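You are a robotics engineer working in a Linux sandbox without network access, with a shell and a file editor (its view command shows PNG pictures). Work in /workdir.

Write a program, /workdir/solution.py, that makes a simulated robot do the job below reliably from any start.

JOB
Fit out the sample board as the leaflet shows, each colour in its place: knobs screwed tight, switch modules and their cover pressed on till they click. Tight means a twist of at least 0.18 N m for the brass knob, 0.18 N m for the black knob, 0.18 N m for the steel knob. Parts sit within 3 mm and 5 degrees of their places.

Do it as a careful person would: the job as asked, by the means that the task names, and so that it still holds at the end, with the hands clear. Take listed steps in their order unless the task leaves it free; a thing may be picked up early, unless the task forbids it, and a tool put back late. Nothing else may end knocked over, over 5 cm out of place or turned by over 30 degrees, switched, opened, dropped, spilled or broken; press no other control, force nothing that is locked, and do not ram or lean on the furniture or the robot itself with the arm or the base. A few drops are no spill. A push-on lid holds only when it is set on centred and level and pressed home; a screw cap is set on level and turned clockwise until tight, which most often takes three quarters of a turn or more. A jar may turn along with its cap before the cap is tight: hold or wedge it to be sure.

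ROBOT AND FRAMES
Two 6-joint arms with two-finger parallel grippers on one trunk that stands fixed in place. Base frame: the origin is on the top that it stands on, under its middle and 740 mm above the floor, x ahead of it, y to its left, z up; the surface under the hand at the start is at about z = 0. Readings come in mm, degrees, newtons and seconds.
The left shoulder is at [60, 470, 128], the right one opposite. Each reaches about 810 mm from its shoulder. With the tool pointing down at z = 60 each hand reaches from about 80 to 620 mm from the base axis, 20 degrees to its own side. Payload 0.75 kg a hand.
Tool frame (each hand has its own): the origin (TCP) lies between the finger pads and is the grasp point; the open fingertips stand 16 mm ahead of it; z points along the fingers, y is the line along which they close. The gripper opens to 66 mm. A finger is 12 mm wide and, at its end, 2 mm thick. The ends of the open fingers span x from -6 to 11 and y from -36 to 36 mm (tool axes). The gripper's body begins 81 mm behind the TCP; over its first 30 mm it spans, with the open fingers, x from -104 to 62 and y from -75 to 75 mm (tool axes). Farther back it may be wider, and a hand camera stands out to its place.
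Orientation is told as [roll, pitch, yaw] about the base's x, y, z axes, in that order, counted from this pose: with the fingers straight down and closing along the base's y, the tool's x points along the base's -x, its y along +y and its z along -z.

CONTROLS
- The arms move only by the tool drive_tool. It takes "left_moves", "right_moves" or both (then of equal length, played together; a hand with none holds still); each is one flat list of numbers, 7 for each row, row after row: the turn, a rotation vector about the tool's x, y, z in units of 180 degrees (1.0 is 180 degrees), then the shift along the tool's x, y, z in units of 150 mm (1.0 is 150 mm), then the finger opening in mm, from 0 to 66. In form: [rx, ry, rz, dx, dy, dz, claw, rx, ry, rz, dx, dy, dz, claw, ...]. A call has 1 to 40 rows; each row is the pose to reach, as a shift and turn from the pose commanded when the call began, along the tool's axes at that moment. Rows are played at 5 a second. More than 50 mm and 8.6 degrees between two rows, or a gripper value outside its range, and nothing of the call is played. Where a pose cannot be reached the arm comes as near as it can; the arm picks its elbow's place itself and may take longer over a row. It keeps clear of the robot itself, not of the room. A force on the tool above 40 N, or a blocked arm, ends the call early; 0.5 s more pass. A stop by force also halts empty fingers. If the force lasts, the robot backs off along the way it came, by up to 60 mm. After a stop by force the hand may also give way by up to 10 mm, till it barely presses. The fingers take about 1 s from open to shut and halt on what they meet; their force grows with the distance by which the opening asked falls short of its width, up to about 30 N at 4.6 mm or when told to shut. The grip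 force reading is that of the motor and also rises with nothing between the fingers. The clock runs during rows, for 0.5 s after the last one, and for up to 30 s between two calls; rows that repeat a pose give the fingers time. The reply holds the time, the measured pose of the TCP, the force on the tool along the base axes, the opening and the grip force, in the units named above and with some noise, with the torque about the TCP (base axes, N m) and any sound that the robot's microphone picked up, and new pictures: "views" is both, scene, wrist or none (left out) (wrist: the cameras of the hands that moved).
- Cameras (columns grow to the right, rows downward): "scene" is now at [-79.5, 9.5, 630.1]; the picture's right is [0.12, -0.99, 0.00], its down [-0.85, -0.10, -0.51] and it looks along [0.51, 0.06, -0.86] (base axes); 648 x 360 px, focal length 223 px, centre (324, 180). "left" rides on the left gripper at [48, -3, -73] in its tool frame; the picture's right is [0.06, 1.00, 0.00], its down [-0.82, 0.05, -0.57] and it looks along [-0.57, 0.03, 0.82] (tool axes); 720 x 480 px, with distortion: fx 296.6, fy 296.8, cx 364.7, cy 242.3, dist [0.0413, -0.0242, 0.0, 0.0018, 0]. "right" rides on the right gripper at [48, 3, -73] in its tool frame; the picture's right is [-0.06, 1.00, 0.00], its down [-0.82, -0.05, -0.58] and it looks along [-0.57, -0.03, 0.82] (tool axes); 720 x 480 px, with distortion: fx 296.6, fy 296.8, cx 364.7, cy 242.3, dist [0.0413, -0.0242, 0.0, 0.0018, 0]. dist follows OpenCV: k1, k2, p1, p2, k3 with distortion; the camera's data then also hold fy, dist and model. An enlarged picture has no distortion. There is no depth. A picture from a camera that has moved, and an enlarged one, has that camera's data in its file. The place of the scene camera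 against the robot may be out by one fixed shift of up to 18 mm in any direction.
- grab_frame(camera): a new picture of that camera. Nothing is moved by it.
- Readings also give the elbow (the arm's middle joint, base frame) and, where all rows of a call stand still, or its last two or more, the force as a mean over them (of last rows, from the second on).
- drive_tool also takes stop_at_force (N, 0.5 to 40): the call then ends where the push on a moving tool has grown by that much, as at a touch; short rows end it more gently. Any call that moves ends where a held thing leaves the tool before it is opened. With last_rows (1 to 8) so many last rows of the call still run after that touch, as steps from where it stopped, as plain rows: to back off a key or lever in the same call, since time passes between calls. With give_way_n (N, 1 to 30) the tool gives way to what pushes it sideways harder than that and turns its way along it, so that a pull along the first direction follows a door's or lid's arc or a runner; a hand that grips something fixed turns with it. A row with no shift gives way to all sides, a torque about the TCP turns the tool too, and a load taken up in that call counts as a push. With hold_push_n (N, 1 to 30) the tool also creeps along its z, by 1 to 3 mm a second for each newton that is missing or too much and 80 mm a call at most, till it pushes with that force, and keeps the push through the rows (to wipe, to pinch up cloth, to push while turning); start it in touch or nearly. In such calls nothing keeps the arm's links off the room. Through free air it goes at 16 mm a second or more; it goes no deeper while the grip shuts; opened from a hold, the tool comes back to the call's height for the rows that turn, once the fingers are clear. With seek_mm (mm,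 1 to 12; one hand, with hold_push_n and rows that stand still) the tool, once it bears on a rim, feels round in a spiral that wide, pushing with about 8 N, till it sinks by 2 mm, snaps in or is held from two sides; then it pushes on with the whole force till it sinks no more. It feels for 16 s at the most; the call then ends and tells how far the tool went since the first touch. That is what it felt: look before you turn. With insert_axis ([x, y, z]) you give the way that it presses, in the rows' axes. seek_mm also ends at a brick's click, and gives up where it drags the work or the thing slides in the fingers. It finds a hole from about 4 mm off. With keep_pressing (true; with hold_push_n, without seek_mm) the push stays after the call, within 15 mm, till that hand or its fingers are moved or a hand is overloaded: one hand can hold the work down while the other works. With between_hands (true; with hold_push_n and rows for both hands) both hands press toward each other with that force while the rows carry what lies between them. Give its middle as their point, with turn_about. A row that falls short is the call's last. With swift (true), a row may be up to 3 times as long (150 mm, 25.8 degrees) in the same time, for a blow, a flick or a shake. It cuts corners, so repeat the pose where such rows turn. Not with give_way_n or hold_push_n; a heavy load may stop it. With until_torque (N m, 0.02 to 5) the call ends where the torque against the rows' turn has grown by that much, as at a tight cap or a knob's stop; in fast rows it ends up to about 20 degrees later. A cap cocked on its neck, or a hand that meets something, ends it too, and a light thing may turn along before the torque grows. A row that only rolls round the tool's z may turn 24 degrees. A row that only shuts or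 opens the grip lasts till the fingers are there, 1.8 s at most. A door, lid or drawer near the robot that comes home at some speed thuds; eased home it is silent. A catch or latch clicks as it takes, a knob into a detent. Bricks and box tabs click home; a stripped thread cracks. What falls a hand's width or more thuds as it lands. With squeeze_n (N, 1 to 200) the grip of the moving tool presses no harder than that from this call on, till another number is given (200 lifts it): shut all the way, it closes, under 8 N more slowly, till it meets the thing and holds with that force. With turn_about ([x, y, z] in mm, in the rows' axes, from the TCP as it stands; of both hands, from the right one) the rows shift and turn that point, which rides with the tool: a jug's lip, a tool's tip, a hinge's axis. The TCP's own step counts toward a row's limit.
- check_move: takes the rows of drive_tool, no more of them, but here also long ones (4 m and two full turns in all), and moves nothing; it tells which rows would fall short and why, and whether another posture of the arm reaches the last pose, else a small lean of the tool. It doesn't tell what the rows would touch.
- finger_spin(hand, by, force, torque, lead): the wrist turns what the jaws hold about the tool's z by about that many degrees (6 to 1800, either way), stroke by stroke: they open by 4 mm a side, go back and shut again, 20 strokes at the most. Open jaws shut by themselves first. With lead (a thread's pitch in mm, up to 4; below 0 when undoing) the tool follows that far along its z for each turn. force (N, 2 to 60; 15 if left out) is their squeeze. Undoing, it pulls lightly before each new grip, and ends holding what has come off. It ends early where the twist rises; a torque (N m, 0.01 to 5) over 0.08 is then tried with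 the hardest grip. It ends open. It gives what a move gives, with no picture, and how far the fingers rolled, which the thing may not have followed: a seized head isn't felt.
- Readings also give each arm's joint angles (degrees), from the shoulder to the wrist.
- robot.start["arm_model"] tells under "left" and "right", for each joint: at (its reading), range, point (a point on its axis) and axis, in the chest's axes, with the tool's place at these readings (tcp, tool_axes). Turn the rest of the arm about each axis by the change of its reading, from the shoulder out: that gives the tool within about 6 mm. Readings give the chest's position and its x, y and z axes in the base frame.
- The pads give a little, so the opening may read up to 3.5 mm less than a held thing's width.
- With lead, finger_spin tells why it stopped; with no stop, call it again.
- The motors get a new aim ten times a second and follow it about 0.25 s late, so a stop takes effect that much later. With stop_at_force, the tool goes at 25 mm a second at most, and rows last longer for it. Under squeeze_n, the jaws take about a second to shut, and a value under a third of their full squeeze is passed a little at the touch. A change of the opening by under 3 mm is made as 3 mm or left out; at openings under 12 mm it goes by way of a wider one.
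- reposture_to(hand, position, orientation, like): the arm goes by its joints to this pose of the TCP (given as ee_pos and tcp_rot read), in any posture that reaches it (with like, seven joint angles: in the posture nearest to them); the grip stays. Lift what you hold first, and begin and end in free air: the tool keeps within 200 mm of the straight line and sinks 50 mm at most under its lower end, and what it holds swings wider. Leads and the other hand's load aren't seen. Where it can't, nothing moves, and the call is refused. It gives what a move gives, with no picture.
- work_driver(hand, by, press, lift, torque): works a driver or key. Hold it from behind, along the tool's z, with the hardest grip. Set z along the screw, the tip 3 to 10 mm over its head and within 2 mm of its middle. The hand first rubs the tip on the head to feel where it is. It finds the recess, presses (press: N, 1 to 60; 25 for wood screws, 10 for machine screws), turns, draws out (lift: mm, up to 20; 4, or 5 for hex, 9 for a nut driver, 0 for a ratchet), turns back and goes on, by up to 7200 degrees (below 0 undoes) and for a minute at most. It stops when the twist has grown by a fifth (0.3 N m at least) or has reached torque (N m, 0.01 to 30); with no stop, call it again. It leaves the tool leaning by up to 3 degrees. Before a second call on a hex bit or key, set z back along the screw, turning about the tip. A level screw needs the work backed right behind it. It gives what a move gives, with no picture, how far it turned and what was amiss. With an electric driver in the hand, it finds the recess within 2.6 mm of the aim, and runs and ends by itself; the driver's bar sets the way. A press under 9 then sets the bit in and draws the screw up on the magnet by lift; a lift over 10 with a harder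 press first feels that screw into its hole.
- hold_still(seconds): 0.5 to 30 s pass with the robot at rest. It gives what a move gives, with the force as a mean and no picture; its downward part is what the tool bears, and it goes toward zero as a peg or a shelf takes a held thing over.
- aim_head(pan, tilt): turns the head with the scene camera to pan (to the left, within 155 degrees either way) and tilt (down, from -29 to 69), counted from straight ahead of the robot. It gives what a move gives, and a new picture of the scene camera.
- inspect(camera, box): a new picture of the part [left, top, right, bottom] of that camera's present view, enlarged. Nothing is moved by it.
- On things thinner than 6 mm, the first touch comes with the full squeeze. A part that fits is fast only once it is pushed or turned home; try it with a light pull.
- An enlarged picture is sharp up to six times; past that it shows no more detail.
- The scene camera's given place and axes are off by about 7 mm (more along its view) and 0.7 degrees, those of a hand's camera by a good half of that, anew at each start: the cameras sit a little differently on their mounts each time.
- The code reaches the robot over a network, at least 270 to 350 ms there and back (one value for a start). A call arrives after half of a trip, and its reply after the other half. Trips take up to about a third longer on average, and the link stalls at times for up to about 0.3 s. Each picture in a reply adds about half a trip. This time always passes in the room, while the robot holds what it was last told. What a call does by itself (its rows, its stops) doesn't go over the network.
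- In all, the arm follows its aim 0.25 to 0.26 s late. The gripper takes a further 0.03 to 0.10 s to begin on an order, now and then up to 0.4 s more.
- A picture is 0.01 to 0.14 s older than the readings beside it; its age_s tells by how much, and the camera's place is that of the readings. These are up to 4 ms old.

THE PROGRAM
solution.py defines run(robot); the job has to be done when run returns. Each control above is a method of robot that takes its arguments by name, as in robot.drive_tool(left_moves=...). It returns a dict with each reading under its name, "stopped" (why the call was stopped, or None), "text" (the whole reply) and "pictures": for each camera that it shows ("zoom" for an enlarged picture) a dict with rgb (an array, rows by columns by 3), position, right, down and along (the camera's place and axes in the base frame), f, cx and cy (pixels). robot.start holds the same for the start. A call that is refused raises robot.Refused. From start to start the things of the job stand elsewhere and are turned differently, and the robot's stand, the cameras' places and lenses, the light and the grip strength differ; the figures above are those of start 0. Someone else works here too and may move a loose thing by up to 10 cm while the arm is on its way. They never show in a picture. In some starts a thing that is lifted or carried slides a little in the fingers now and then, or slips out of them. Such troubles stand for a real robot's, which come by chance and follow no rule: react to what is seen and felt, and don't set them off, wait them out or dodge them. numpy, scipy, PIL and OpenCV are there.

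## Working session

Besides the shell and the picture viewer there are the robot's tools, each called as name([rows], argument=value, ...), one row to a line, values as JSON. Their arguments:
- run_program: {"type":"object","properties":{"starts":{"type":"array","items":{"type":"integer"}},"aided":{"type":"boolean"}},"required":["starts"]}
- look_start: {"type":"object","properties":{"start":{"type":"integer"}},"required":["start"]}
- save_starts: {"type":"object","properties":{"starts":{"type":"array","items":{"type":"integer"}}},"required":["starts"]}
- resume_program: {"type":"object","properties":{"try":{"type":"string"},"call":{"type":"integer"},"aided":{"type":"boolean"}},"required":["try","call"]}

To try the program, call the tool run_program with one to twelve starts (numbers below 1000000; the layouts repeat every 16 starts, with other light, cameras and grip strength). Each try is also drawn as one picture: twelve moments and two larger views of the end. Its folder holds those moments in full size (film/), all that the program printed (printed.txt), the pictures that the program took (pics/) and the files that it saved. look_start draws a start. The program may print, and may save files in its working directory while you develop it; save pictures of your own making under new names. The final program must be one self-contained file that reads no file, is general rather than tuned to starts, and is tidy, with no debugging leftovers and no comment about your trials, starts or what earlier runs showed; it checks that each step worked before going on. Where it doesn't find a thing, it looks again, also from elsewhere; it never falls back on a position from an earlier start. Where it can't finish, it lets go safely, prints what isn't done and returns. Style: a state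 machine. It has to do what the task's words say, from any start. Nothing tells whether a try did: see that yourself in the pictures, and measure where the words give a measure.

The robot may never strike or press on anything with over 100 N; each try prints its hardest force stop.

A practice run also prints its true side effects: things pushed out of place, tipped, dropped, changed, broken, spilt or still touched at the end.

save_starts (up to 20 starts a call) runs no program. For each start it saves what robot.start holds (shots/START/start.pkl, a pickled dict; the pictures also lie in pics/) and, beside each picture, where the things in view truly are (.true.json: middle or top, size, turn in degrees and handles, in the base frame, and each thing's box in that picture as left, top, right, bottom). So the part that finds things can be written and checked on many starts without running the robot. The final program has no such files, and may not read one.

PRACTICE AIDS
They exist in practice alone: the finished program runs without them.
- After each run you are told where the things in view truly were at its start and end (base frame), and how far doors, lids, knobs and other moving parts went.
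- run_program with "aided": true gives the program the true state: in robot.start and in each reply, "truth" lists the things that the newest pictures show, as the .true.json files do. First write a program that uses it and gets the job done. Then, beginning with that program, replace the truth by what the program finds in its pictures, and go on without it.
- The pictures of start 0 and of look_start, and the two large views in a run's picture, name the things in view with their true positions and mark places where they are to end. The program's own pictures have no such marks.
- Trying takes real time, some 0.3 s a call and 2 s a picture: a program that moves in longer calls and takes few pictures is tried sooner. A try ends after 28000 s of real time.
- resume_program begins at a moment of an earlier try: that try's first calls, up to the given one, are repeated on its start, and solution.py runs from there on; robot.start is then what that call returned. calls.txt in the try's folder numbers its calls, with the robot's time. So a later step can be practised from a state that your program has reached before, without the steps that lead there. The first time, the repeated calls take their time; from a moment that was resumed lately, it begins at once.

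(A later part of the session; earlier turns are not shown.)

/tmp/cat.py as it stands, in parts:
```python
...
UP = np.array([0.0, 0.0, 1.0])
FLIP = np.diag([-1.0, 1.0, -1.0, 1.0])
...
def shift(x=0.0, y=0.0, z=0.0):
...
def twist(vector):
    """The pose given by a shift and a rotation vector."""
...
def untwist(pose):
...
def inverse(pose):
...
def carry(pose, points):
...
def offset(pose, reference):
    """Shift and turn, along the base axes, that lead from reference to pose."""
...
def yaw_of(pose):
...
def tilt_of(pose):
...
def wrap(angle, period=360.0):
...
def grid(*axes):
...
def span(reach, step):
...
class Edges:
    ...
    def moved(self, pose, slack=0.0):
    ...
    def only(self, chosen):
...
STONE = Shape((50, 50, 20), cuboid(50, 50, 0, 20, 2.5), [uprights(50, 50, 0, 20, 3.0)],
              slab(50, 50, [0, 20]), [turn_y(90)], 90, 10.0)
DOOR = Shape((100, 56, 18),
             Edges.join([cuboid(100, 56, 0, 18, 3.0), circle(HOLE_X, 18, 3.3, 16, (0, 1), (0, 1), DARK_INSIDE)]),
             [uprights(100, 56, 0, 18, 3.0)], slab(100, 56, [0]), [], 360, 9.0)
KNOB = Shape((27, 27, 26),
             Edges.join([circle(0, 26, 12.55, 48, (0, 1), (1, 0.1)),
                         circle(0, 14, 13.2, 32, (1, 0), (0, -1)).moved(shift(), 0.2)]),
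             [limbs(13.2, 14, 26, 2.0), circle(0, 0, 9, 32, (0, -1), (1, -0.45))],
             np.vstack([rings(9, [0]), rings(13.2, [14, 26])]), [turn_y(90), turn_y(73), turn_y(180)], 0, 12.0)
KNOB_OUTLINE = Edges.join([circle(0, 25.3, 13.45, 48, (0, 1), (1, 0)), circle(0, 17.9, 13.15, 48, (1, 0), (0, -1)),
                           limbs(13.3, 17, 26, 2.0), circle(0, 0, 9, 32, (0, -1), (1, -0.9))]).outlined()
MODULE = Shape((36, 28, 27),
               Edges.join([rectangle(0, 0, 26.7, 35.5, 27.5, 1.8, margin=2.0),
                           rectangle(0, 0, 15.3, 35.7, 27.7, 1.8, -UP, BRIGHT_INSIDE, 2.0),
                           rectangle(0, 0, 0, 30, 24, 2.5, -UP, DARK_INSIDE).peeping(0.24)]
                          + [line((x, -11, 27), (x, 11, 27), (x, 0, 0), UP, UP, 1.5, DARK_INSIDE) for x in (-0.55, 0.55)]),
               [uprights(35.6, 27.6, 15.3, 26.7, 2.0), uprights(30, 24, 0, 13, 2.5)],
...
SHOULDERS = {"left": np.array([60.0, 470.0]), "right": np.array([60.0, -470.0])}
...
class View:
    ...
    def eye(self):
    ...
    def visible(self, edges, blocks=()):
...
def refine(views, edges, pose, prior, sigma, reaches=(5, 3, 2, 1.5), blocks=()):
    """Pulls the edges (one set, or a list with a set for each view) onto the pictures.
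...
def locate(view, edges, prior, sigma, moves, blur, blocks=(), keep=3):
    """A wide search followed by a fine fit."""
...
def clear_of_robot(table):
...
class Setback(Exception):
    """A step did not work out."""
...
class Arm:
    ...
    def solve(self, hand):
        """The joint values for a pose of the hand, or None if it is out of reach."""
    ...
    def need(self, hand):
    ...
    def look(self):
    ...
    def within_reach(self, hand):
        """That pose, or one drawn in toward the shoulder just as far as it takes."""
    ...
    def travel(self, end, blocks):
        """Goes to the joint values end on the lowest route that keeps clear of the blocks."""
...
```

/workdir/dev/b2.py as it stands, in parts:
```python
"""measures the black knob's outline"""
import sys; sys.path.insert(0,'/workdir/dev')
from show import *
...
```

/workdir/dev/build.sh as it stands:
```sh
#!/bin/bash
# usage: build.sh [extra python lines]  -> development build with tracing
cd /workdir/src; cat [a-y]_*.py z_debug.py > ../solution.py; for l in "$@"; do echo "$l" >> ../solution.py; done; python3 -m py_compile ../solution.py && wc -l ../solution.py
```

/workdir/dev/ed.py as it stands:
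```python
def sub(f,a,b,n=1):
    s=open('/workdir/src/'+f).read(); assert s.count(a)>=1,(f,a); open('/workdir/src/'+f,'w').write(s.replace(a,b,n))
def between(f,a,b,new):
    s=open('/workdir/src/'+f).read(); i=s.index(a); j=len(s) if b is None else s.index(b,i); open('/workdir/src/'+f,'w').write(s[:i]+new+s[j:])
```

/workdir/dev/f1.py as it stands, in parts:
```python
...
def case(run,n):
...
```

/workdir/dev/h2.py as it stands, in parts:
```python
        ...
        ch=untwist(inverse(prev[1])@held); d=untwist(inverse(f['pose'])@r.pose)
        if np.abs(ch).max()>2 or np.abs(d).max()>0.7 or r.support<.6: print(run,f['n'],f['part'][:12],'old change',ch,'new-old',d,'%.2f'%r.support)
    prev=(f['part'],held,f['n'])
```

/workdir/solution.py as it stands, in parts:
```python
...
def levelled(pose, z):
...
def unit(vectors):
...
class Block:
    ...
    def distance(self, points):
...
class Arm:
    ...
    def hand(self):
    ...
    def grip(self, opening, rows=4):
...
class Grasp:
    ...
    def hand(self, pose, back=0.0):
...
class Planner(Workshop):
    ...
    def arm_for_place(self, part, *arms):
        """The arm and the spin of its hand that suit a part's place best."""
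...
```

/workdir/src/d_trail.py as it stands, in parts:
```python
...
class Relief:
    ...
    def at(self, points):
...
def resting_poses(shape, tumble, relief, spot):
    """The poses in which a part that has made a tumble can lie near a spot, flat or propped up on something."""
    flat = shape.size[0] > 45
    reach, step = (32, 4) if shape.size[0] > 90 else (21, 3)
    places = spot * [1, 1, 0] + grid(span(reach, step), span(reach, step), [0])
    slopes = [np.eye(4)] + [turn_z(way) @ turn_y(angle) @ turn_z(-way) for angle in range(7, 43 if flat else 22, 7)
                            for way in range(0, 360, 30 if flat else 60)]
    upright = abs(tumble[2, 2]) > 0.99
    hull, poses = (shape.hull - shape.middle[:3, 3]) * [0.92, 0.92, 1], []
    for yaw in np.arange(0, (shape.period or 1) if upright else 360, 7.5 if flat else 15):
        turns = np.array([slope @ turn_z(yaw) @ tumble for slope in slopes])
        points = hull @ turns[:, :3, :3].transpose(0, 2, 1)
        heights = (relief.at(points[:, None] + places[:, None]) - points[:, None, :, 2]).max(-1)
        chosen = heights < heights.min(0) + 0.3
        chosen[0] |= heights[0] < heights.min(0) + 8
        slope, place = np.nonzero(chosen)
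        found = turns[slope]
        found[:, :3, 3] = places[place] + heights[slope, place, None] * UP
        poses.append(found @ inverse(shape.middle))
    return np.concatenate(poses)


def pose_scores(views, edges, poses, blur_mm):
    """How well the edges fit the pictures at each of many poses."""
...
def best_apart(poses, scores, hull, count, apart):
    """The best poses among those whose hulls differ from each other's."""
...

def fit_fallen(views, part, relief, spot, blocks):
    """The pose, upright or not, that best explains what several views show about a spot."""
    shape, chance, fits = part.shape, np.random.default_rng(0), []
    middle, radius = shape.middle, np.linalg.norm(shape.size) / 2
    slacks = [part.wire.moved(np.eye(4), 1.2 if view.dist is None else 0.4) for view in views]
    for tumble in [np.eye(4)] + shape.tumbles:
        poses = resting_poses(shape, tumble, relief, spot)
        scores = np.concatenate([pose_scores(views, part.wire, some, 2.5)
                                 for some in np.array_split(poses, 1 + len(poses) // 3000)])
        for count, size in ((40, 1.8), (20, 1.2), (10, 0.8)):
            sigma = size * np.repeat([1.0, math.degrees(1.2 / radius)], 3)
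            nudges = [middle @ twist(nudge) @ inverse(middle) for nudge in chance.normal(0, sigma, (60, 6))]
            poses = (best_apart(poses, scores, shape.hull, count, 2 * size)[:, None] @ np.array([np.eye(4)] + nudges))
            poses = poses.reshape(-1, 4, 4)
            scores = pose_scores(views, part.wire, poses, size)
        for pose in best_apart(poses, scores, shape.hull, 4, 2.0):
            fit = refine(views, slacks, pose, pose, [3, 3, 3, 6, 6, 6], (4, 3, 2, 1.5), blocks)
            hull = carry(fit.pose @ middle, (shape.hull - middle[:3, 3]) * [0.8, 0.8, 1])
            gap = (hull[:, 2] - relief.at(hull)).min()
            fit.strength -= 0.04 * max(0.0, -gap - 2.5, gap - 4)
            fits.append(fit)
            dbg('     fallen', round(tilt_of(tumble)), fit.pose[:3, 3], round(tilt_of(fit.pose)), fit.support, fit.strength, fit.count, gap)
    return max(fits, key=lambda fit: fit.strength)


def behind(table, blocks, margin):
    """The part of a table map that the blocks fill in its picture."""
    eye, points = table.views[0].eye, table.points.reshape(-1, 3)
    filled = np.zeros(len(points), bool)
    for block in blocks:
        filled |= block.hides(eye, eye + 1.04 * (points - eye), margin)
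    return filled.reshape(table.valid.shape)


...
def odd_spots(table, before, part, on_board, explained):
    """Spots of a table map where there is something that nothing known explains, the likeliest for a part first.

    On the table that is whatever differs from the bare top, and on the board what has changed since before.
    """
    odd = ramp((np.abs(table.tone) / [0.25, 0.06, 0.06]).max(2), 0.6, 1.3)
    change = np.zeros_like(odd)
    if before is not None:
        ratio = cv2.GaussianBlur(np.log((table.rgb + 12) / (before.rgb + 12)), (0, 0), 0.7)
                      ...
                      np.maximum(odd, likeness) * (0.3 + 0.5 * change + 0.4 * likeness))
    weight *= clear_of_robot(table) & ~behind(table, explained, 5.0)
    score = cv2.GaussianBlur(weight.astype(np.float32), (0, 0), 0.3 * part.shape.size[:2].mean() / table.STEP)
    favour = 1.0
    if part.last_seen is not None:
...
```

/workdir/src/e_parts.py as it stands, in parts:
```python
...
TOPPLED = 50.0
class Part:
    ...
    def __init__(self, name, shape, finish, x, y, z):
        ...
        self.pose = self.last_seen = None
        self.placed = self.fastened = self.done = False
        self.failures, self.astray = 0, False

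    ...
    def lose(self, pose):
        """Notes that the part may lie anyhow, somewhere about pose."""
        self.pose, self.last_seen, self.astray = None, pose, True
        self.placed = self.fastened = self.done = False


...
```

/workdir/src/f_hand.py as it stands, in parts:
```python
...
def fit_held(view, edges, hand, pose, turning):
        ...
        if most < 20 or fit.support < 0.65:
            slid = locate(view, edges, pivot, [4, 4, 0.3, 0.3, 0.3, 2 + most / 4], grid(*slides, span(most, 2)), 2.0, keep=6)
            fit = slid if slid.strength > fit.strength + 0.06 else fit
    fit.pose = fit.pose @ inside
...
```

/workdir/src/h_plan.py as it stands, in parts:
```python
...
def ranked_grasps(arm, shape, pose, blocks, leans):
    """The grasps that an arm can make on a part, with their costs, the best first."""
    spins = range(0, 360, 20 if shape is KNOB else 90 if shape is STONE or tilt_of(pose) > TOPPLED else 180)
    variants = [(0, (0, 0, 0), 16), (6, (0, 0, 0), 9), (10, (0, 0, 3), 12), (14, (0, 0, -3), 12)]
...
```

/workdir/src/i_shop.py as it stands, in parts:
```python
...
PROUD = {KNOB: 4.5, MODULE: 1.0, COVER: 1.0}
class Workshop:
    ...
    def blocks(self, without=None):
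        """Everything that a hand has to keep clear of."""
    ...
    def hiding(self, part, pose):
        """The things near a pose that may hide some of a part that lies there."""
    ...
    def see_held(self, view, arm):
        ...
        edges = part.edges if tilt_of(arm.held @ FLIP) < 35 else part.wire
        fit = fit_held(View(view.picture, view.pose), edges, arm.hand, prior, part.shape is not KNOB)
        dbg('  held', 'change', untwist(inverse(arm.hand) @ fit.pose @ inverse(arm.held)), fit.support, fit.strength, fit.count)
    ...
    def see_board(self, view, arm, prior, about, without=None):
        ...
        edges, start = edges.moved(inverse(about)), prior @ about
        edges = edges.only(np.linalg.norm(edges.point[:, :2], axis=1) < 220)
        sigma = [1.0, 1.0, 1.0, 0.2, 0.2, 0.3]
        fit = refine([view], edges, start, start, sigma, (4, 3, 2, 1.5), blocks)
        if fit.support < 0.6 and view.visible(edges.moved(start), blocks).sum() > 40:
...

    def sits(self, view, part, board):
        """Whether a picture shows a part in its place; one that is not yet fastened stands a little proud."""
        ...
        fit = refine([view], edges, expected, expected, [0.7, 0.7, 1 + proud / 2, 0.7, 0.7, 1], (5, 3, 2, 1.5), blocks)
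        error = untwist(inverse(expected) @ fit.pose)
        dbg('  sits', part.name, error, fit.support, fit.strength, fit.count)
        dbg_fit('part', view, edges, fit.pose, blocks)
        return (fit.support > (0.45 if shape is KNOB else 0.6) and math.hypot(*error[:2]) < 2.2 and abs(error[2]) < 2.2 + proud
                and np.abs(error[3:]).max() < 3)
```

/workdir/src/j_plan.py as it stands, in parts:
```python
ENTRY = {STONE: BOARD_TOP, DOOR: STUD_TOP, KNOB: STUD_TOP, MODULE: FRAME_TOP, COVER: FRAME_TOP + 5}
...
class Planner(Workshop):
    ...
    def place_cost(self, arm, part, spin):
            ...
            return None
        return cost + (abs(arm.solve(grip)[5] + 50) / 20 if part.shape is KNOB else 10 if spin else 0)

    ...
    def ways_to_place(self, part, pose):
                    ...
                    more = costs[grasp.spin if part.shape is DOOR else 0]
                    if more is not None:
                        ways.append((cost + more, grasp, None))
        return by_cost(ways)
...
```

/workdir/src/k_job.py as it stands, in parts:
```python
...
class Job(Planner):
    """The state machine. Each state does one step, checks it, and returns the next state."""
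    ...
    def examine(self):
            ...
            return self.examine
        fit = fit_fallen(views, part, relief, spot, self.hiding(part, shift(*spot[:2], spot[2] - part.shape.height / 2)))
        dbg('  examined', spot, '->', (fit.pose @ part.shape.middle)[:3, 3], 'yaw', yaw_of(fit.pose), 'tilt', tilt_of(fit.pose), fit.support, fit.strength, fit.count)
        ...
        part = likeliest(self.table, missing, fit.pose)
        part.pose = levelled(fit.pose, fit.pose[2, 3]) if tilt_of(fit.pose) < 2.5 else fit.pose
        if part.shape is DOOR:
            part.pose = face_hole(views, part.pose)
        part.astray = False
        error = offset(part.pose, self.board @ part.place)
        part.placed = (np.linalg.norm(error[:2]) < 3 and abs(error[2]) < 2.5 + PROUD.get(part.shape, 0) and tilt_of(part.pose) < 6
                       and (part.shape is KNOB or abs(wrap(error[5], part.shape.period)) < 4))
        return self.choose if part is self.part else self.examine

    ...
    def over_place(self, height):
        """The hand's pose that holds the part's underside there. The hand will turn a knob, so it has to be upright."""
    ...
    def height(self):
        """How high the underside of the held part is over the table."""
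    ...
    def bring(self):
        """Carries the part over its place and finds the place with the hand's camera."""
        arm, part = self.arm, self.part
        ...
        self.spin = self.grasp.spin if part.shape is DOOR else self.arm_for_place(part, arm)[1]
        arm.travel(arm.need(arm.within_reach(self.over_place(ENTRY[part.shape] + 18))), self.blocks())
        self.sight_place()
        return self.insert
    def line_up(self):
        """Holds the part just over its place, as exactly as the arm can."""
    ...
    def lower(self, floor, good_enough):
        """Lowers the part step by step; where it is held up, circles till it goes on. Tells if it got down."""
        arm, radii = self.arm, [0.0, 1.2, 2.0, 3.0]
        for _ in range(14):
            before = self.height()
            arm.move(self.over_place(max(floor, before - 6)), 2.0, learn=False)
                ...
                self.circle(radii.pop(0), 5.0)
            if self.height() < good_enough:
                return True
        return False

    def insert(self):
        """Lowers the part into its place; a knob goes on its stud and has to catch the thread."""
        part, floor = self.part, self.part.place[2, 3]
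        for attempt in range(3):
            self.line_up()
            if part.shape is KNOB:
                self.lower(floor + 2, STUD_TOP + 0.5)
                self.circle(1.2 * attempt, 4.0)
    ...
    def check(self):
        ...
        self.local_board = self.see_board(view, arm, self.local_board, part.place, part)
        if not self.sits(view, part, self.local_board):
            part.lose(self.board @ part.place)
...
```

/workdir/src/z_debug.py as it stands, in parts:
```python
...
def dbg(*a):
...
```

View /tmp/show.png

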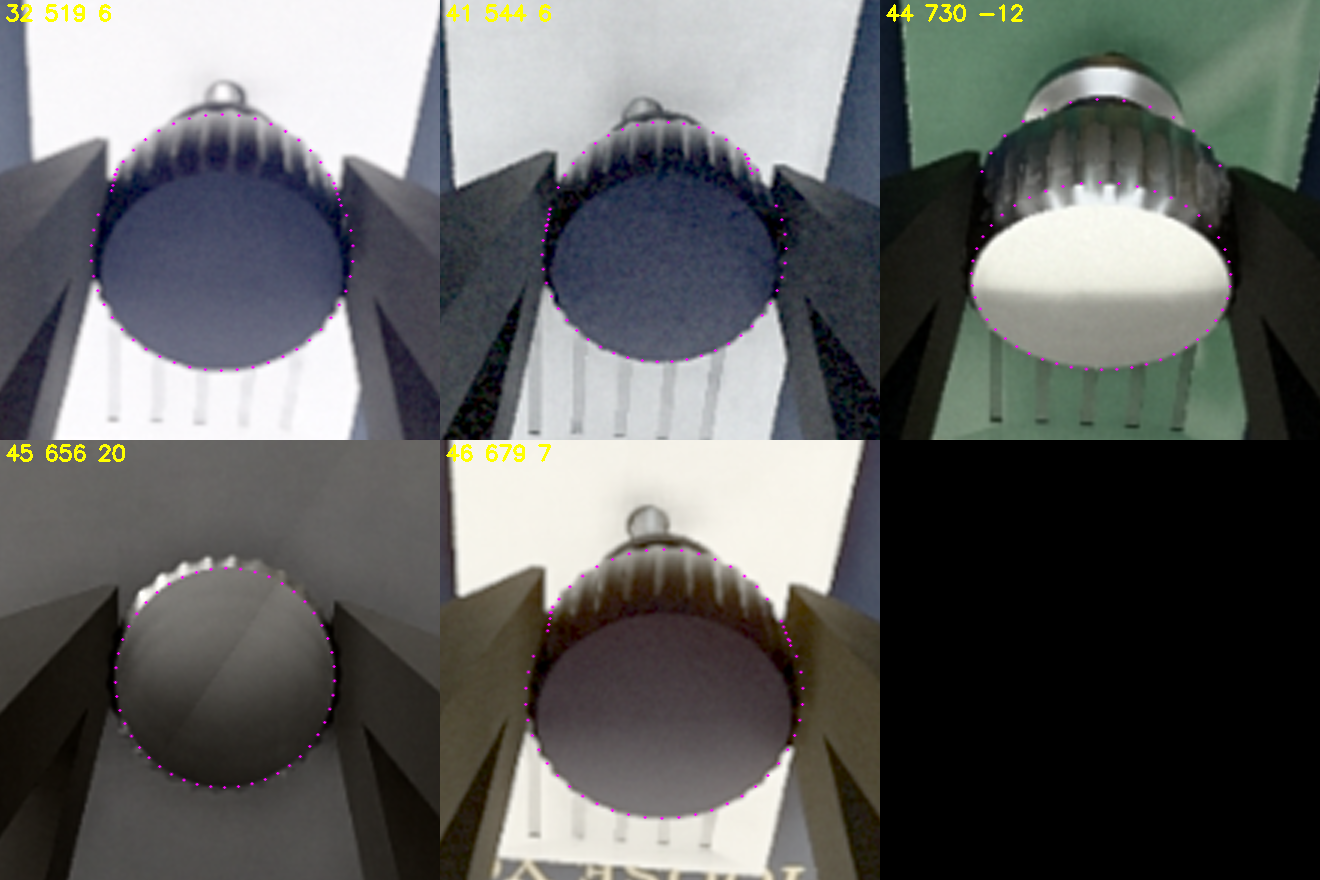

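```bash
cd /workdir && cp -r src old/src_021 && cat > /tmp/e.py <<'E'
import sys; sys.path.insert(0,'/workdir/dev')
from ed import *
# held fit
sub('f_hand.py','''            slid = locate(view, edges, pivot, [4, 4, 0.3, 0.3, 0.3, 2 + most / 4], grid(*slides, span(most, 2)), 2.0, keep=6)
''','''            sigma = [4, 4, 0.3, 0.3, 0.3, 0.2 + most / 3]
            slid = locate(view, edges, pivot, sigma, grid(*slides, span(most, 2)), 2.0, keep=6)
''')
sub('i_shop.py','prior, part.shape is not KNOB)','prior, edges is not KNOB_OUTLINE)')
# board fit
sub('i_shop.py','''        edges = edges.only(np.linalg.norm(edges.point[:, :2], axis=1) < 220)
''','''        edges = edges.only(np.linalg.norm(edges.point[:, :2], axis=1) < 220)
        edges = edges.only(np.bincount(edges.group, view.visible(edges.moved(start), blocks))[edges.group] >= 8)
''')
sub('k_job.py','''        arm.travel(arm.need(arm.within_reach(self.over_place(ENTRY[part.shape] + 18))), self.blocks())
''','''        short = shift(*self.board[:3, 0] * (-30 if part.shape is DOOR else 0))
        arm.travel(arm.need(arm.within_reach(short @ self.over_place(ENTRY[part.shape] + 18))), self.blocks())
''')
sub('k_job.py','''        """Carries the part over its place and finds the place with the hand's camera."""''','''        """Carries the part to its place and looks at that. A door, which blocks the view, stops short for the look."""''')
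# following the hole
sub('k_job.py','''            if self.height() < good_enough:
                return True
        return False
''','''            if self.height() < good_enough:
                return True
            miss = offset(arm.hand, self.over_place(self.height()))[:2]
            if self.height() < ENTRY[self.part.shape] - 4 and math.hypot(*miss) > 1.5:
                self.local_board = shift(*0.7 * miss) @ self.local_board
        return False
''')
sub('k_job.py','''where it is held up, circles till it goes on. Tells if it got down."""''','''where it is held up, circles till it goes on. Tells if it got down.

        Once the part is in its pocket or on its stud, those know better than the camera where it belongs.
        """''')
sub('k_job.py','''        for attempt in range(3):
            self.line_up()
            if part.shape is KNOB:
''','''        for attempt in range(2 if part.shape is KNOB else 3):
            self.line_up()
            if part.shape is KNOB:
                if tilt_of(self.arm.held @ FLIP) > 4:
                    raise Setback(f"the {part.name} is askew between the fingers")
''')
# sits
sub('i_shop.py','''        error = untwist(inverse(expected) @ fit.pose)
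        dbg('  sits\'''','''        error = untwist(inverse(expected) @ fit.pose)
        if shape is KNOB:  # Its size says little about its distance, and it cannot be lower than its seat.
            ray = carry(inverse(expected), view.eye) - shape.height * UP
            error[:3] -= ray * (error[:3] @ (ray * [1, 1, 0.1])) / (ray @ (ray * [1, 1, 0.1]))
            error[2] = max(error[2], error[2] / 2)
        dbg('  sits\'''')
sub('i_shop.py','''        return (fit.support > (0.45 if shape is KNOB else 0.6) and math.hypot(*error[:2]) < 2.2 and abs(error[2]) < 2.2 + proud
                and np.abs(error[3:]).max() < 3)''','''        return (fit.support > (0.45 if shape is KNOB else 0.6) and math.hypot(*error[:2]) < 2.2
                and abs(error[2]) < 2.2 + proud and np.abs(error[3:]).max() < 3)''')
# trust in examine
sub('e_parts.py','''        self.placed = self.fastened = self.done = False
        self.failures''','''        self.placed = self.examined = self.fastened = self.done = False
        self.failures''')
sub('e_parts.py','''self.astray = None, pose, True
        self.placed = self.fastened''','''self.astray = None, pose, True
        self.placed = self.examined = self.fastened''')
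sub('k_job.py','''        if not self.sits(view, part, self.local_board):''','''        if not self.sits(view, part, self.local_board) and not part.examined:''')
between('k_job.py','''        error = offset(part.pose, self.board @ part.place)''','''        return self.choose if part is self.part''','''        part.placed = part.examined = self.in_place(part)
''')
sub('i_shop.py','''    def sits(self''','''    def in_place(self, part):
        """Whether the pose in which a part was found is that of its place."""
        error = offset(part.pose, self.board @ part.place)
        square = part.shape is KNOB or (abs(wrap(error[5], part.shape.period)) < 4 and tilt_of(part.pose) < 3)
        return (square and math.hypot(*error[:2]) < 3 and abs(error[2]) < 2.2 + 1.3 * PROUD.get(part.shape, 0)
                and tilt_of(part.pose) < 10)

    def sits(self''')
sub('k_job.py','''        fit = fit_fallen(views, part, relief, spot, self.hiding(part, shift(*spot[:2], spot[2] - part.shape.height / 2)))''',
'''        near = self.hiding(part, shift(*spot) @ inverse(part.shape.middle))
        fit = fit_fallen(views, part, relief, spot, near, self.board @ part.place)''')
between('d_trail.py','def fit_fallen','def behind','''def climb(views, part, poses, scores):
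    """Improves the best of some poses by random nudges that grow finer; gives the few best that are left."""
    shape, chance = part.shape, np.random.default_rng(0)
    for count, size in ((60, 3.5), (60, 2.6), (40, 2.0), (24, 1.5), (12, 1.1), (8, 0.8)):
        sigma = size * np.repeat([0.8, math.degrees(2.6 / np.linalg.norm(shape.size))], 3)
        nudges = [shape.middle @ twist(nudge) @ inverse(shape.middle) for nudge in chance.normal(0, sigma, (90, 6))]
        trials = best_apart(poses, scores, shape.hull, count, 1.5 * size)[:, None] @ np.array([np.eye(4)] + nudges)
        scores = pose_scores(views, part.wire, trials.reshape(-1, 4, 4), min(size, 2.5)).reshape(len(trials), -1)
        poses, scores = trials[np.arange(len(trials)), scores.argmax(1)], scores.max(1)
    return best_apart(poses, scores, shape.hull, 4, 2.0)


def fit_fallen(views, part, relief, spot, blocks, place):
    """The pose, upright or not, that best explains what several views show about a spot.

    A pose counts for less if nothing bears the part there, and for a little more if it is level or in its place.
    """
    shape, fits = part.shape, []
    slacks = [part.wire.moved(np.eye(4), 1.2 if view.dist is None else 0.4) for view in views]
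    core = (shape.hull - shape.middle[:3, 3]) * [0.8, 0.8, 1]
    for tumble in [np.eye(4)] + shape.tumbles:
        poses = resting_poses(shape, tumble, relief, spot)
        scores = np.concatenate([pose_scores(views, part.wire, some, 2.5)
                                 for some in np.array_split(poses, 1 + len(poses) // 3000)])
        for pose in climb(views, part, poses, scores):
            fit = refine(views, slacks, pose, pose, [3, 3, 3, 6, 6, 6], (4, 3, 2, 1.5), blocks)
            hull = carry(fit.pose @ shape.middle, core)
            gap = (hull[:, 2] - relief.at(hull)).min()
            fit.strength += 0.03 * (tilt_of(fit.pose) < 4) - 0.04 * max(0.0, -gap - 2.5, gap - 4)
            fits.append(fit)
            dbg('     fallen', round(tilt_of(tumble)), fit.pose[:3, 3], round(tilt_of(fit.pose)), fit.support, fit.strength, fit.count, gap)
    if np.linalg.norm(place[:2, 3] - spot[:2]) < 40:
        fits.append(refine(views, slacks, place, place, [0.7, 0.7, 3, 0.7, 0.7, 0.7], (8, 5, 3, 2, 1.5), blocks))
        fits[-1].strength += 0.05
    return max(fits, key=lambda fit: fit.strength)


''')
sub('d_trail.py','''(shape.period or 1) if upright''','''(min(shape.period, 180) or 1) if upright''')
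sub('d_trail.py','''    weight *= clear_of_robot(table) & ~behind(table, explained, 5.0)
''','''    reach = np.min([np.linalg.norm(table.points[..., :2] - shoulder, axis=2) for shoulder in SHOULDERS.values()], 0)
    weight *= clear_of_robot(table) & ~behind(table, explained, 5.0) & (reach < 690)
''')
# planning
sub('h_plan.py','''90 if shape is STONE or tilt_of(pose) > TOPPLED else 180)''','''90 if shape in (STONE, MODULE) else 180)''')
sub('j_plan.py','''                    if more is not None:
''','''                    if more is not None and not (part.shape is MODULE and grasp.spin % 180):
''')
sub('j_plan.py','''        return cost + (abs(arm.solve(grip)[5] + 50)''','''        cost += 3 * max(0.0, 35 - arm.solve(hands[1])[2])
        return cost + (abs(arm.solve(grip)[5] + 50)''')
E
python3 /tmp/e.py && dev/build.sh && cd dev && cat > f2.py <<'E'
from f1 import *
for a in sys.argv[1:]:
    run,n=a.split(':'); job,part,views,relief,spot,blocks=case(run,int(n)); t=time.time()
    f=fit_fallen(views,part,relief,spot,blocks,job.board@part.place); part.pose=f.pose
    print(a,part.name,f.pose[:3,3],'tilt %.1f yaw %.0f sup %.2f str %.2f'%(tilt_of(f.pose),yaw_of(f.pose),f.support,f.strength),job.in_place(part),round(time.time()-t))
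E
python3 f2.py 021_start46:385 021_start46:104 021_start33:{1156,1203,1232,1261,127} 021_start44:904 021_start47:156; sed -i 's/part.shape is not KNOB)/part.edges is not KNOB_OUTLINE)/; s/        if np.abs(ch).max()>2 or/        if "knob" in f["part"] and np.abs(d).max()>1.5 or/; s/ np.abs(d).max()>0.7 or r.support<.6/ r.support<.6/' h2.py; python3 h2.py 021_start{32,33,37,38,41,44,45,46}
```

```text
2419 ../solution.py
021_start46:385 white door [368.86 -14.25  40.91] tilt 28.7 yaw 177 sup 0.92 str 0.79 False 4
021_start46:104 marble sample [ 407.23 -282.69    0.86] tilt 0.6 yaw 33 sup 0.98 str 0.97 False 7
021_start33:1156 black knob [382.4   72.38  37.8 ] tilt 0.1 yaw 0 sup 1.00 str 1.05 True 10
021_start33:1203 black knob [379.18  86.08  38.29] tilt 0.1 yaw 2 sup 0.98 str 1.03 True 10
021_start33:1232 black knob [379.18  86.01  37.99] tilt 0.1 yaw 2 sup 1.00 str 1.05 True 10
021_start33:1261 black knob [379.21  85.96  37.8 ] tilt 0.1 yaw 2 sup 1.00 str 1.04 True 9
021_start33:127 marble sample [327.57  94.88  27.93] tilt 1.6 yaw -1 sup 0.96 str 0.97 False 7
021_start44:904 far switch module [ 655.87 -278.17   -0.06] tilt 1.0 yaw 107 sup 0.99 str 0.89 False 8
021_start47:156 granite sample [ 195.78 -261.21   -0.88] tilt 3.4 yaw -21 sup 0.89 str 0.73 False 7
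021_start32 519 black knob old change [ 0.88  0.   -1.88 -0.03 -2.53  0.  ] new-old [-1.02  0.    0.53 -0.    2.39 -0.  ] 0.84
021_start33 1026 black knob old change [ 0.14  0.03  1.48 -1.77 -2.2  -0.  ] new-old [-0.74  0.6   0.22  1.77  2.16 -0.01] 0.79
021_start41 544 black knob old change [ 0.72  0.61 -0.19  1.53 -1.89  0.  ] new-old [-0.63 -0.52  0.2  -1.42  1.71 -0.  ] 0.84
021_start46 679 black knob old change [ 0.7  -0.04  0.05 -0.01 -2.09 -0.  ] new-old [-0.67 -0.02  0.15  0.01  1.81 -0.  ] 0.78
```

```bash
cd /workdir && cat > /tmp/e.py <<'E'
import sys; sys.path.insert(0,'/workdir/dev')
from ed import *
sub('d_trail.py','''        fits.append(refine(views, slacks, place, place, [0.7, 0.7, 3, 0.7, 0.7, 0.7], (8, 5, 3, 2, 1.5), blocks))
        fits[-1].strength += 0.05
''','''        fits.append(refine(views, slacks, place, place, [0.7, 0.7, 3, 0.7, 0.7, 0.7], (8, 5, 3, 2, 1.5), blocks))
        fits[-1].strength += 0.05 if fits[-1].support > 0.75 else -1
''')
sub('k_job.py','''        part.pose = levelled(fit.pose, fit.pose[2, 3]) if tilt_of(fit.pose) < 2.5 else fit.pose
''','''        even = np.ptp(relief.at(carry(fit.pose, part.shape.hull))) < 1
        part.pose = levelled(fit.pose, fit.pose[2, 3]) if tilt_of(fit.pose) < (8 if even else 2.5) else fit.pose
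''')
E
python3 /tmp/e.py; cat > dev/drop.py <<'E'

# development only: lets go of every part once on its way, to practise finding and taking it again
_dropped=set(); _bring=Job.bring; print=lambda *a,**k: None
def bring(self):
    arm,part=self.arm,self.part
    if part.name in _dropped: return _bring(self)
    _dropped.add(part.name); rng=np.random.default_rng(int(abs(self.board[0,3])*1000)+len(_dropped))
    self.local_board=self.board; self.spin=self.grasp.spin if part.shape is DOOR else self.arm_for_place(part,arm)[1]
    end=self.over_place(ENTRY[part.shape]+18); back=(arm.hand-end)[:3,3]*[1,1,0]
    d=unit(back)*min(np.linalg.norm(back),170)*rng.uniform(0,1)+rng.normal(0,10,3)*[1,1,0]
    top=max([0]+[b.pose[2,3]+b.half[2] for b in self.blocks(part) if b.distance(end[:3,3]*[1,1,0]+d+[0,0,50])<70 and b.half[2]<40])
    d[2]=max(0,top+16-ENTRY[part.shape]-18)
    arm.travel(arm.need(arm.within_reach(shift(*d)@end)),self.blocks())
    dbg('DROP',part.name,(arm.hand@arm.held)[:3,3])
    arm.grip(66,5)
    raise Setback('let go')
Job.bring=bring
_choose=Job.choose
def choose(self):
    for p in self.parts:
        if p.failures>=5 and not p.done: p.done=True; dbg('GIVEN UP',p.name)
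    return _choose(self)
Job.choose=choose
Job.inspect=Job.finish
E
dev/build.sh && cat dev/drop.py >> solution.py && python3 -m py_compile solution.py
```

```text
2420 ../solution.py
```

run_program(starts=[32,34,38,41,44,45,47,33], aided=true)

```text
start 32: the program ran to its end; ended at 3443 s after 1820 calls; force stops 0; side effects: none; picture: runs/022_start32/film.png
truly, at the start (base frame, mm): marble sample middle [529.0, -302.0, 10.0], turned 63.0 degrees; granite sample middle [140.0, 41.0, 10.0], turned -173.0 degrees; limestone sample middle [177.0, -358.0, 10.0], turned -46.0 degrees; terrazzo sample middle [540.0, -432.0, 10.0], turned -75.0 degrees; blue door sample middle [130.0, 283.0, 9.0], turned 103.0 degrees; white door sample middle [446.0, 315.0, 9.0], turned -105.0 degrees; green door sample middle [264.0, 321.0, 9.0], turned -69.0 degrees; brass knob middle [253.0, 399.0, 13.0], turned -167.0 degrees; black knob middle [396.0, 456.0, 13.0], turned 111.0 degrees; steel knob middle [366.0, 398.0, 13.0], turned 176.0 degrees; switch module middle [289.0, -298.0, 14.0], turned 3.0 degrees; switch module middle [523.0, -132.0, 14.0], turned 163.0 degrees; switch cover middle [403.0, -233.0, 5.0], turned 92.0 degrees; sample board middle [360.0, 35.0, 23.0], turned -90.0 degrees; leaflet middle [654.0, 35.0, 133.0], turned -90.0 degrees
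truly, at the end (base frame, mm): marble sample middle [291.0, 161.0, 31.0], turned 90.0 degrees; granite sample middle [292.0, 76.0, 31.0], turned -179.0 degrees; limestone sample middle [293.0, -10.0, 31.0], turned 1.0 degrees; terrazzo sample middle [294.0, -95.0, 31.0], turned -89.0 degrees; blue door sample middle [397.0, 161.0, 30.0], turned -90.0 degrees; white door sample middle [398.0, 77.0, 30.0], turned -90.0 degrees; green door sample middle [399.0, -8.0, 30.0], turned -89.0 degrees; brass knob middle [377.0, 161.0, 52.0], turned -88.0 degrees; black knob middle [378.0, 76.0, 52.0], turned -21.0 degrees; steel knob middle [379.0, -9.0, 52.0], turned -167.0 degrees; switch module middle [418.0, -93.0, 32.0], turned 91.0 degrees; switch module middle [498.0, -68.0, 14.0], turned -110.0 degrees; switch cover middle [400.0, -93.0, 32.0], turned 91.0 degrees

start 34: the simulator could not run this start; take another

start 38: the simulator could not run this start; take another

start 41: the program ran to its end; ended at 3281 s after 1708 calls; force stops 0; side effects: none; picture: runs/022_start41/film.png
truly, at the start (base frame, mm): marble sample middle [159.0, -28.0, 10.0], turned -58.0 degrees; granite sample middle [72.0, -285.0, 10.0], turned 40.0 degrees; limestone sample middle [486.0, -342.0, 10.0], turned 95.0 degrees; terrazzo sample middle [464.0, -491.0, 10.0], turned -28.0 degrees; blue door sample middle [302.0, 275.0, 9.0], turned 14.0 degrees; white door sample middle [520.0, 270.0, 9.0], turned 111.0 degrees; green door sample middle [482.0, 424.0, 9.0], turned 144.0 degrees; brass knob middle [394.0, 397.0, 13.0], turned -37.0 degrees; black knob middle [532.0, 185.0, 13.0], turned 166.0 degrees; steel knob middle [201.0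, 59.0, 13.0], turned 89.0 degrees; switch module middle [225.0, -444.0, 14.0], turned -130.0 degrees; switch module middle [576.0, -357.0, 14.0], turned -51.0 degrees; switch cover middle [181.0, -293.0, 5.0], turned 168.0 degrees; sample board middle [360.0, -15.0, 23.0], turned -90.0 degrees; leaflet middle [636.0, -61.0, 133.0], turned -91.0 degrees
truly, at the end (base frame, mm): marble sample middle [293.0, 110.0, 31.0], turned 0.0 degrees; granite sample middle [293.0, 25.0, 31.0], turned 0.0 degrees; limestone sample middle [293.0, -60.0, 31.0], turned -180.0 degrees; terrazzo sample middle [294.0, -144.0, 31.0], turned -90.0 degrees; blue door sample middle [398.0, 111.0, 30.0], turned -90.0 degrees; white door sample middle [398.0, 26.0, 30.0], turned -90.0 degrees; green door sample middle [399.0, -59.0, 30.0], turned -89.0 degrees; brass knob middle [379.0, 111.0, 52.0], turned -64.0 degrees; black knob middle [339.0, 310.0, 14.0], turned -79.0 degrees; steel knob middle [379.0, -59.0, 52.0], turned -91.0 degrees; switch module middle [381.0, -144.0, 32.0], turned -90.0 degrees; switch module middle [418.0, -144.0, 32.0], turned 90.0 degrees; switch cover middle [400.0, -144.0, 32.0], turned 90.0 degrees

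start 44: the program ran to its end; ended at 3687 s after 1876 calls; force stops 0; side effects: none; picture: runs/022_start44/film.png
truly, at the start (base frame, mm): marble sample middle [470.0, -456.0, 10.0], turned -66.0 degrees; granite sample middle [474.0, -368.0, 10.0], turned 89.0 degrees; limestone sample middle [285.0, -376.0, 10.0], turned -106.0 degrees; terrazzo sample middle [315.0, -230.0, 10.0], turned -98.0 degrees; blue door sample middle [394.0, 288.0, 9.0], turned 69.0 degrees; white door sample middle [433.0, 446.0, 9.0], turned 174.0 degrees; green door sample middle [133.0, 75.0, 9.0], turned -20.0 degrees; brass knob middle [163.0, 347.0, 13.0], turned -99.0 degrees; black knob middle [279.0, 387.0, 13.0], turned -15.0 degrees; steel knob middle [597.0, 361.0, 13.0], turned -58.0 degrees; switch module middle [187.0, -102.0, 14.0], turned -68.0 degrees; switch module middle [655.0, -276.0, 14.0], turned -163.0 degrees; switch cover middle [433.0, -239.0, 5.0], turned -170.0 degrees; sample board middle [360.0, 35.0, 23.0], turned -90.0 degrees; leaflet middle [633.0, 1.0, 133.0], turned -85.0 degrees
truly, at the end (base frame, mm): marble sample middle [290.0, 160.0, 31.0], turned -89.0 degrees; granite sample middle [292.0, 75.0, 31.0], turned 91.0 degrees; limestone sample middle [292.0, -9.0, 31.0], turned 91.0 degrees; terrazzo sample middle [293.0, -94.0, 31.0], turned -89.0 degrees; blue door sample middle [404.0, 243.0, 9.0], turned -86.0 degrees; white door sample middle [398.0, 78.0, 30.0], turned -89.0 degrees; green door sample middle [398.0, -8.0, 30.0], turned -89.0 degrees; brass knob middle [376.0, 162.0, 52.0], turned 173.0 degrees; black knob middle [293.0, -7.0, 54.0], turned -44.0 degrees; steel knob middle [378.0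, -8.0, 52.0], turned -157.0 degrees; switch module middle [381.0, -93.0, 32.0], turned -89.0 degrees; switch module middle [655.0, -276.0, 14.0], turned -163.0 degrees; switch cover middle [424.0, -150.0, 22.0], turned -89.0 degrees

start 45: the program ran to its end; ended at 3314 s after 1728 calls; force stops 0; side effects: none; picture: runs/022_start45/film.png
truly, at the start (base frame, mm): marble sample middle [421.0, -342.0, 10.0], turned 91.0 degrees; granite sample middle [155.0, -23.0, 10.0], turned 96.0 degrees; limestone sample middle [445.0, -423.0, 10.0], turned -70.0 degrees; terrazzo sample middle [134.0, -123.0, 10.0], turned -168.0 degrees; blue door sample middle [217.0, 382.0, 9.0], turned -75.0 degrees; white door sample middle [421.0, 315.0, 9.0], turned -21.0 degrees; green door sample middle [303.0, 278.0, 9.0], turned -103.0 degrees; brass knob middle [353.0, 434.0, 13.0], turned -121.0 degrees; black knob middle [540.0, 273.0, 13.0], turned -109.0 degrees; steel knob middle [649.0, 275.0, 13.0], turned 5.0 degrees; switch module middle [200.0, -103.0, 14.0], turned -20.0 degrees; switch module middle [210.0, -220.0, 14.0], turned 69.0 degrees; switch cover middle [402.0, -228.0, 5.0], turned -52.0 degrees; sample board middle [360.0, 35.0, 23.0], turned -90.0 degrees; leaflet middle [622.0, -28.0, 133.0], turned -84.0 degrees
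truly, at the end (base frame, mm): marble sample middle [291.0, 160.0, 31.0], turned 90.0 degrees; granite sample middle [291.0, 75.0, 31.0], turned 180.0 degrees; limestone sample middle [291.0, -11.0, 31.0], turned 90.0 degrees; terrazzo sample middle [292.0, -95.0, 31.0], turned 180.0 degrees; blue door sample middle [397.0, 160.0, 30.0], turned -90.0 degrees; white door sample middle [397.0, 74.0, 30.0], turned -90.0 degrees; green door sample middle [398.0, -11.0, 30.0], turned -90.0 degrees; brass knob middle [394.0, 246.0, 13.0], turned 106.0 degrees; black knob middle [377.0, 74.0, 52.0], turned 48.0 degrees; steel knob middle [377.0, -11.0, 52.0], turned 122.0 degrees; switch module middle [379.0, -96.0, 32.0], turned -90.0 degrees; switch module middle [416.0, -96.0, 32.0], turned -90.0 degrees; switch cover middle [397.0, -96.0, 32.0], turned -90.0 degrees

start 47: the program ran to its end; ended at 3769 s after 1870 calls; force stops 0; side effects: none; picture: runs/022_start47/film.png
truly, at the start (base frame, mm): marble sample middle [273.0, -434.0, 10.0], turned 46.0 degrees; granite sample middle [143.0, -307.0, 10.0], turned 71.0 degrees; limestone sample middle [267.0, -230.0, 10.0], turned 137.0 degrees; terrazzo sample middle [274.0, -321.0, 10.0], turned -171.0 degrees; blue door sample middle [266.0, 405.0, 9.0], turned -38.0 degrees; white door sample middle [510.0, 313.0, 9.0], turned 107.0 degrees; green door sample middle [196.0, 289.0, 9.0], turned -88.0 degrees; brass knob middle [108.0, 248.0, 13.0], turned 43.0 degrees; black knob middle [424.0, 34.0, 13.0], turned 5.0 degrees; steel knob middle [303.0, 251.0, 13.0], turned 179.0 degrees; switch module middle [-6.0, -310.0, 14.0], turned -127.0 degrees; switch module middle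 [416.0, -59.0, 14.0], turned 72.0 degrees; switch cover middle [417.0, -364.0, 5.0], turned -130.0 degrees; sample board middle [260.0, 35.0, 23.0], turned -90.0 degrees; leaflet middle [554.0, 35.0, 133.0], turned -90.0 degrees
truly, at the end (base frame, mm): marble sample middle [191.0, 161.0, 31.0], turned 90.0 degrees; granite sample middle [192.0, 76.0, 31.0], turned 91.0 degrees; limestone sample middle [243.0, -42.0, 37.0], turned -76.0 degrees; terrazzo sample middle [194.0, -94.0, 31.0], turned -179.0 degrees; blue door sample middle [298.0, 163.0, 30.0], turned -89.0 degrees; white door sample middle [298.0, 78.0, 30.0], turned -89.0 degrees; green door sample middle [376.0, 338.0, 9.0], turned 180.0 degrees; brass knob middle [277.0, 162.0, 52.0], turned 134.0 degrees; black knob middle [278.0, 77.0, 52.0], turned -111.0 degrees; steel knob middle [279.0, -8.0, 52.0], turned 110.0 degrees; switch module middle [318.0, -93.0, 32.0], turned -89.0 degrees; switch module middle [281.0, -93.0, 32.0], turned 90.0 degrees; switch cover middle [300.0, -93.0, 32.0], turned -89.0 degrees

start 33: the program ran to its end; ended at 3504 s after 1801 calls; force stops 0; side effects: none; picture: runs/022_start33/film.png
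truly, at the start (base frame, mm): marble sample middle [397.0, -199.0, 10.0], turned -50.0 degrees; granite sample middle [148.0, -32.0, 10.0], turned 162.0 degrees; limestone sample middle [209.0, -205.0, 10.0], turned -153.0 degrees; terrazzo sample middle [425.0, -354.0, 10.0], turned -59.0 degrees; blue door sample middle [345.0, 407.0, 9.0], turned 38.0 degrees; white door sample middle [103.0, 68.0, 9.0], turned 3.0 degrees; green door sample middle [307.0, 291.0, 9.0], turned -109.0 degrees; brass knob middle [562.0, 418.0, 13.0], turned -32.0 degrees; black knob middle [412.0, 247.0, 13.0], turned 76.0 degrees; steel knob middle [166.0, 295.0, 13.0], turned -97.0 degrees; switch module middle [473.0, -219.0, 14.0], turned 143.0 degrees; switch module middle [321.0, -235.0, 14.0], turned -145.0 degrees; switch cover middle [261.0, -350.0, 5.0], turned 169.0 degrees; sample board middle [360.0, 35.0, 23.0], turned -90.0 degrees; leaflet middle [604.0, 56.0, 133.0], turned -92.0 degrees
truly, at the end (base frame, mm): marble sample middle [286.0, 162.0, 31.0], turned -88.0 degrees; granite sample middle [288.0, 76.0, 31.0], turned -178.0 degrees; limestone sample middle [290.0, -9.0, 31.0], turned -178.0 degrees; terrazzo sample middle [294.0, -93.0, 31.0], turned -88.0 degrees; blue door sample middle [391.0, 165.0, 30.0], turned -88.0 degrees; white door sample middle [394.0, 80.0, 30.0], turned -88.0 degrees; green door sample middle [397.0, -5.0, 30.0], turned -88.0 degrees; brass knob middle [371.0, 164.0, 52.0], turned -115.0 degrees; black knob middle [336.0, 32.0, 40.0], turned -39.0 degrees; steel knob middle [376.0, -6.0, 52.0], turned 162.0 degrees; switch module middle [381.0, -91.0, 32.0], turned 92.0 degrees; switch module middle [418.0, -90.0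, 32.0], turned -88.0 degrees; switch cover middle [353.0, -164.0, 5.0], turned 91.0 degrees
```

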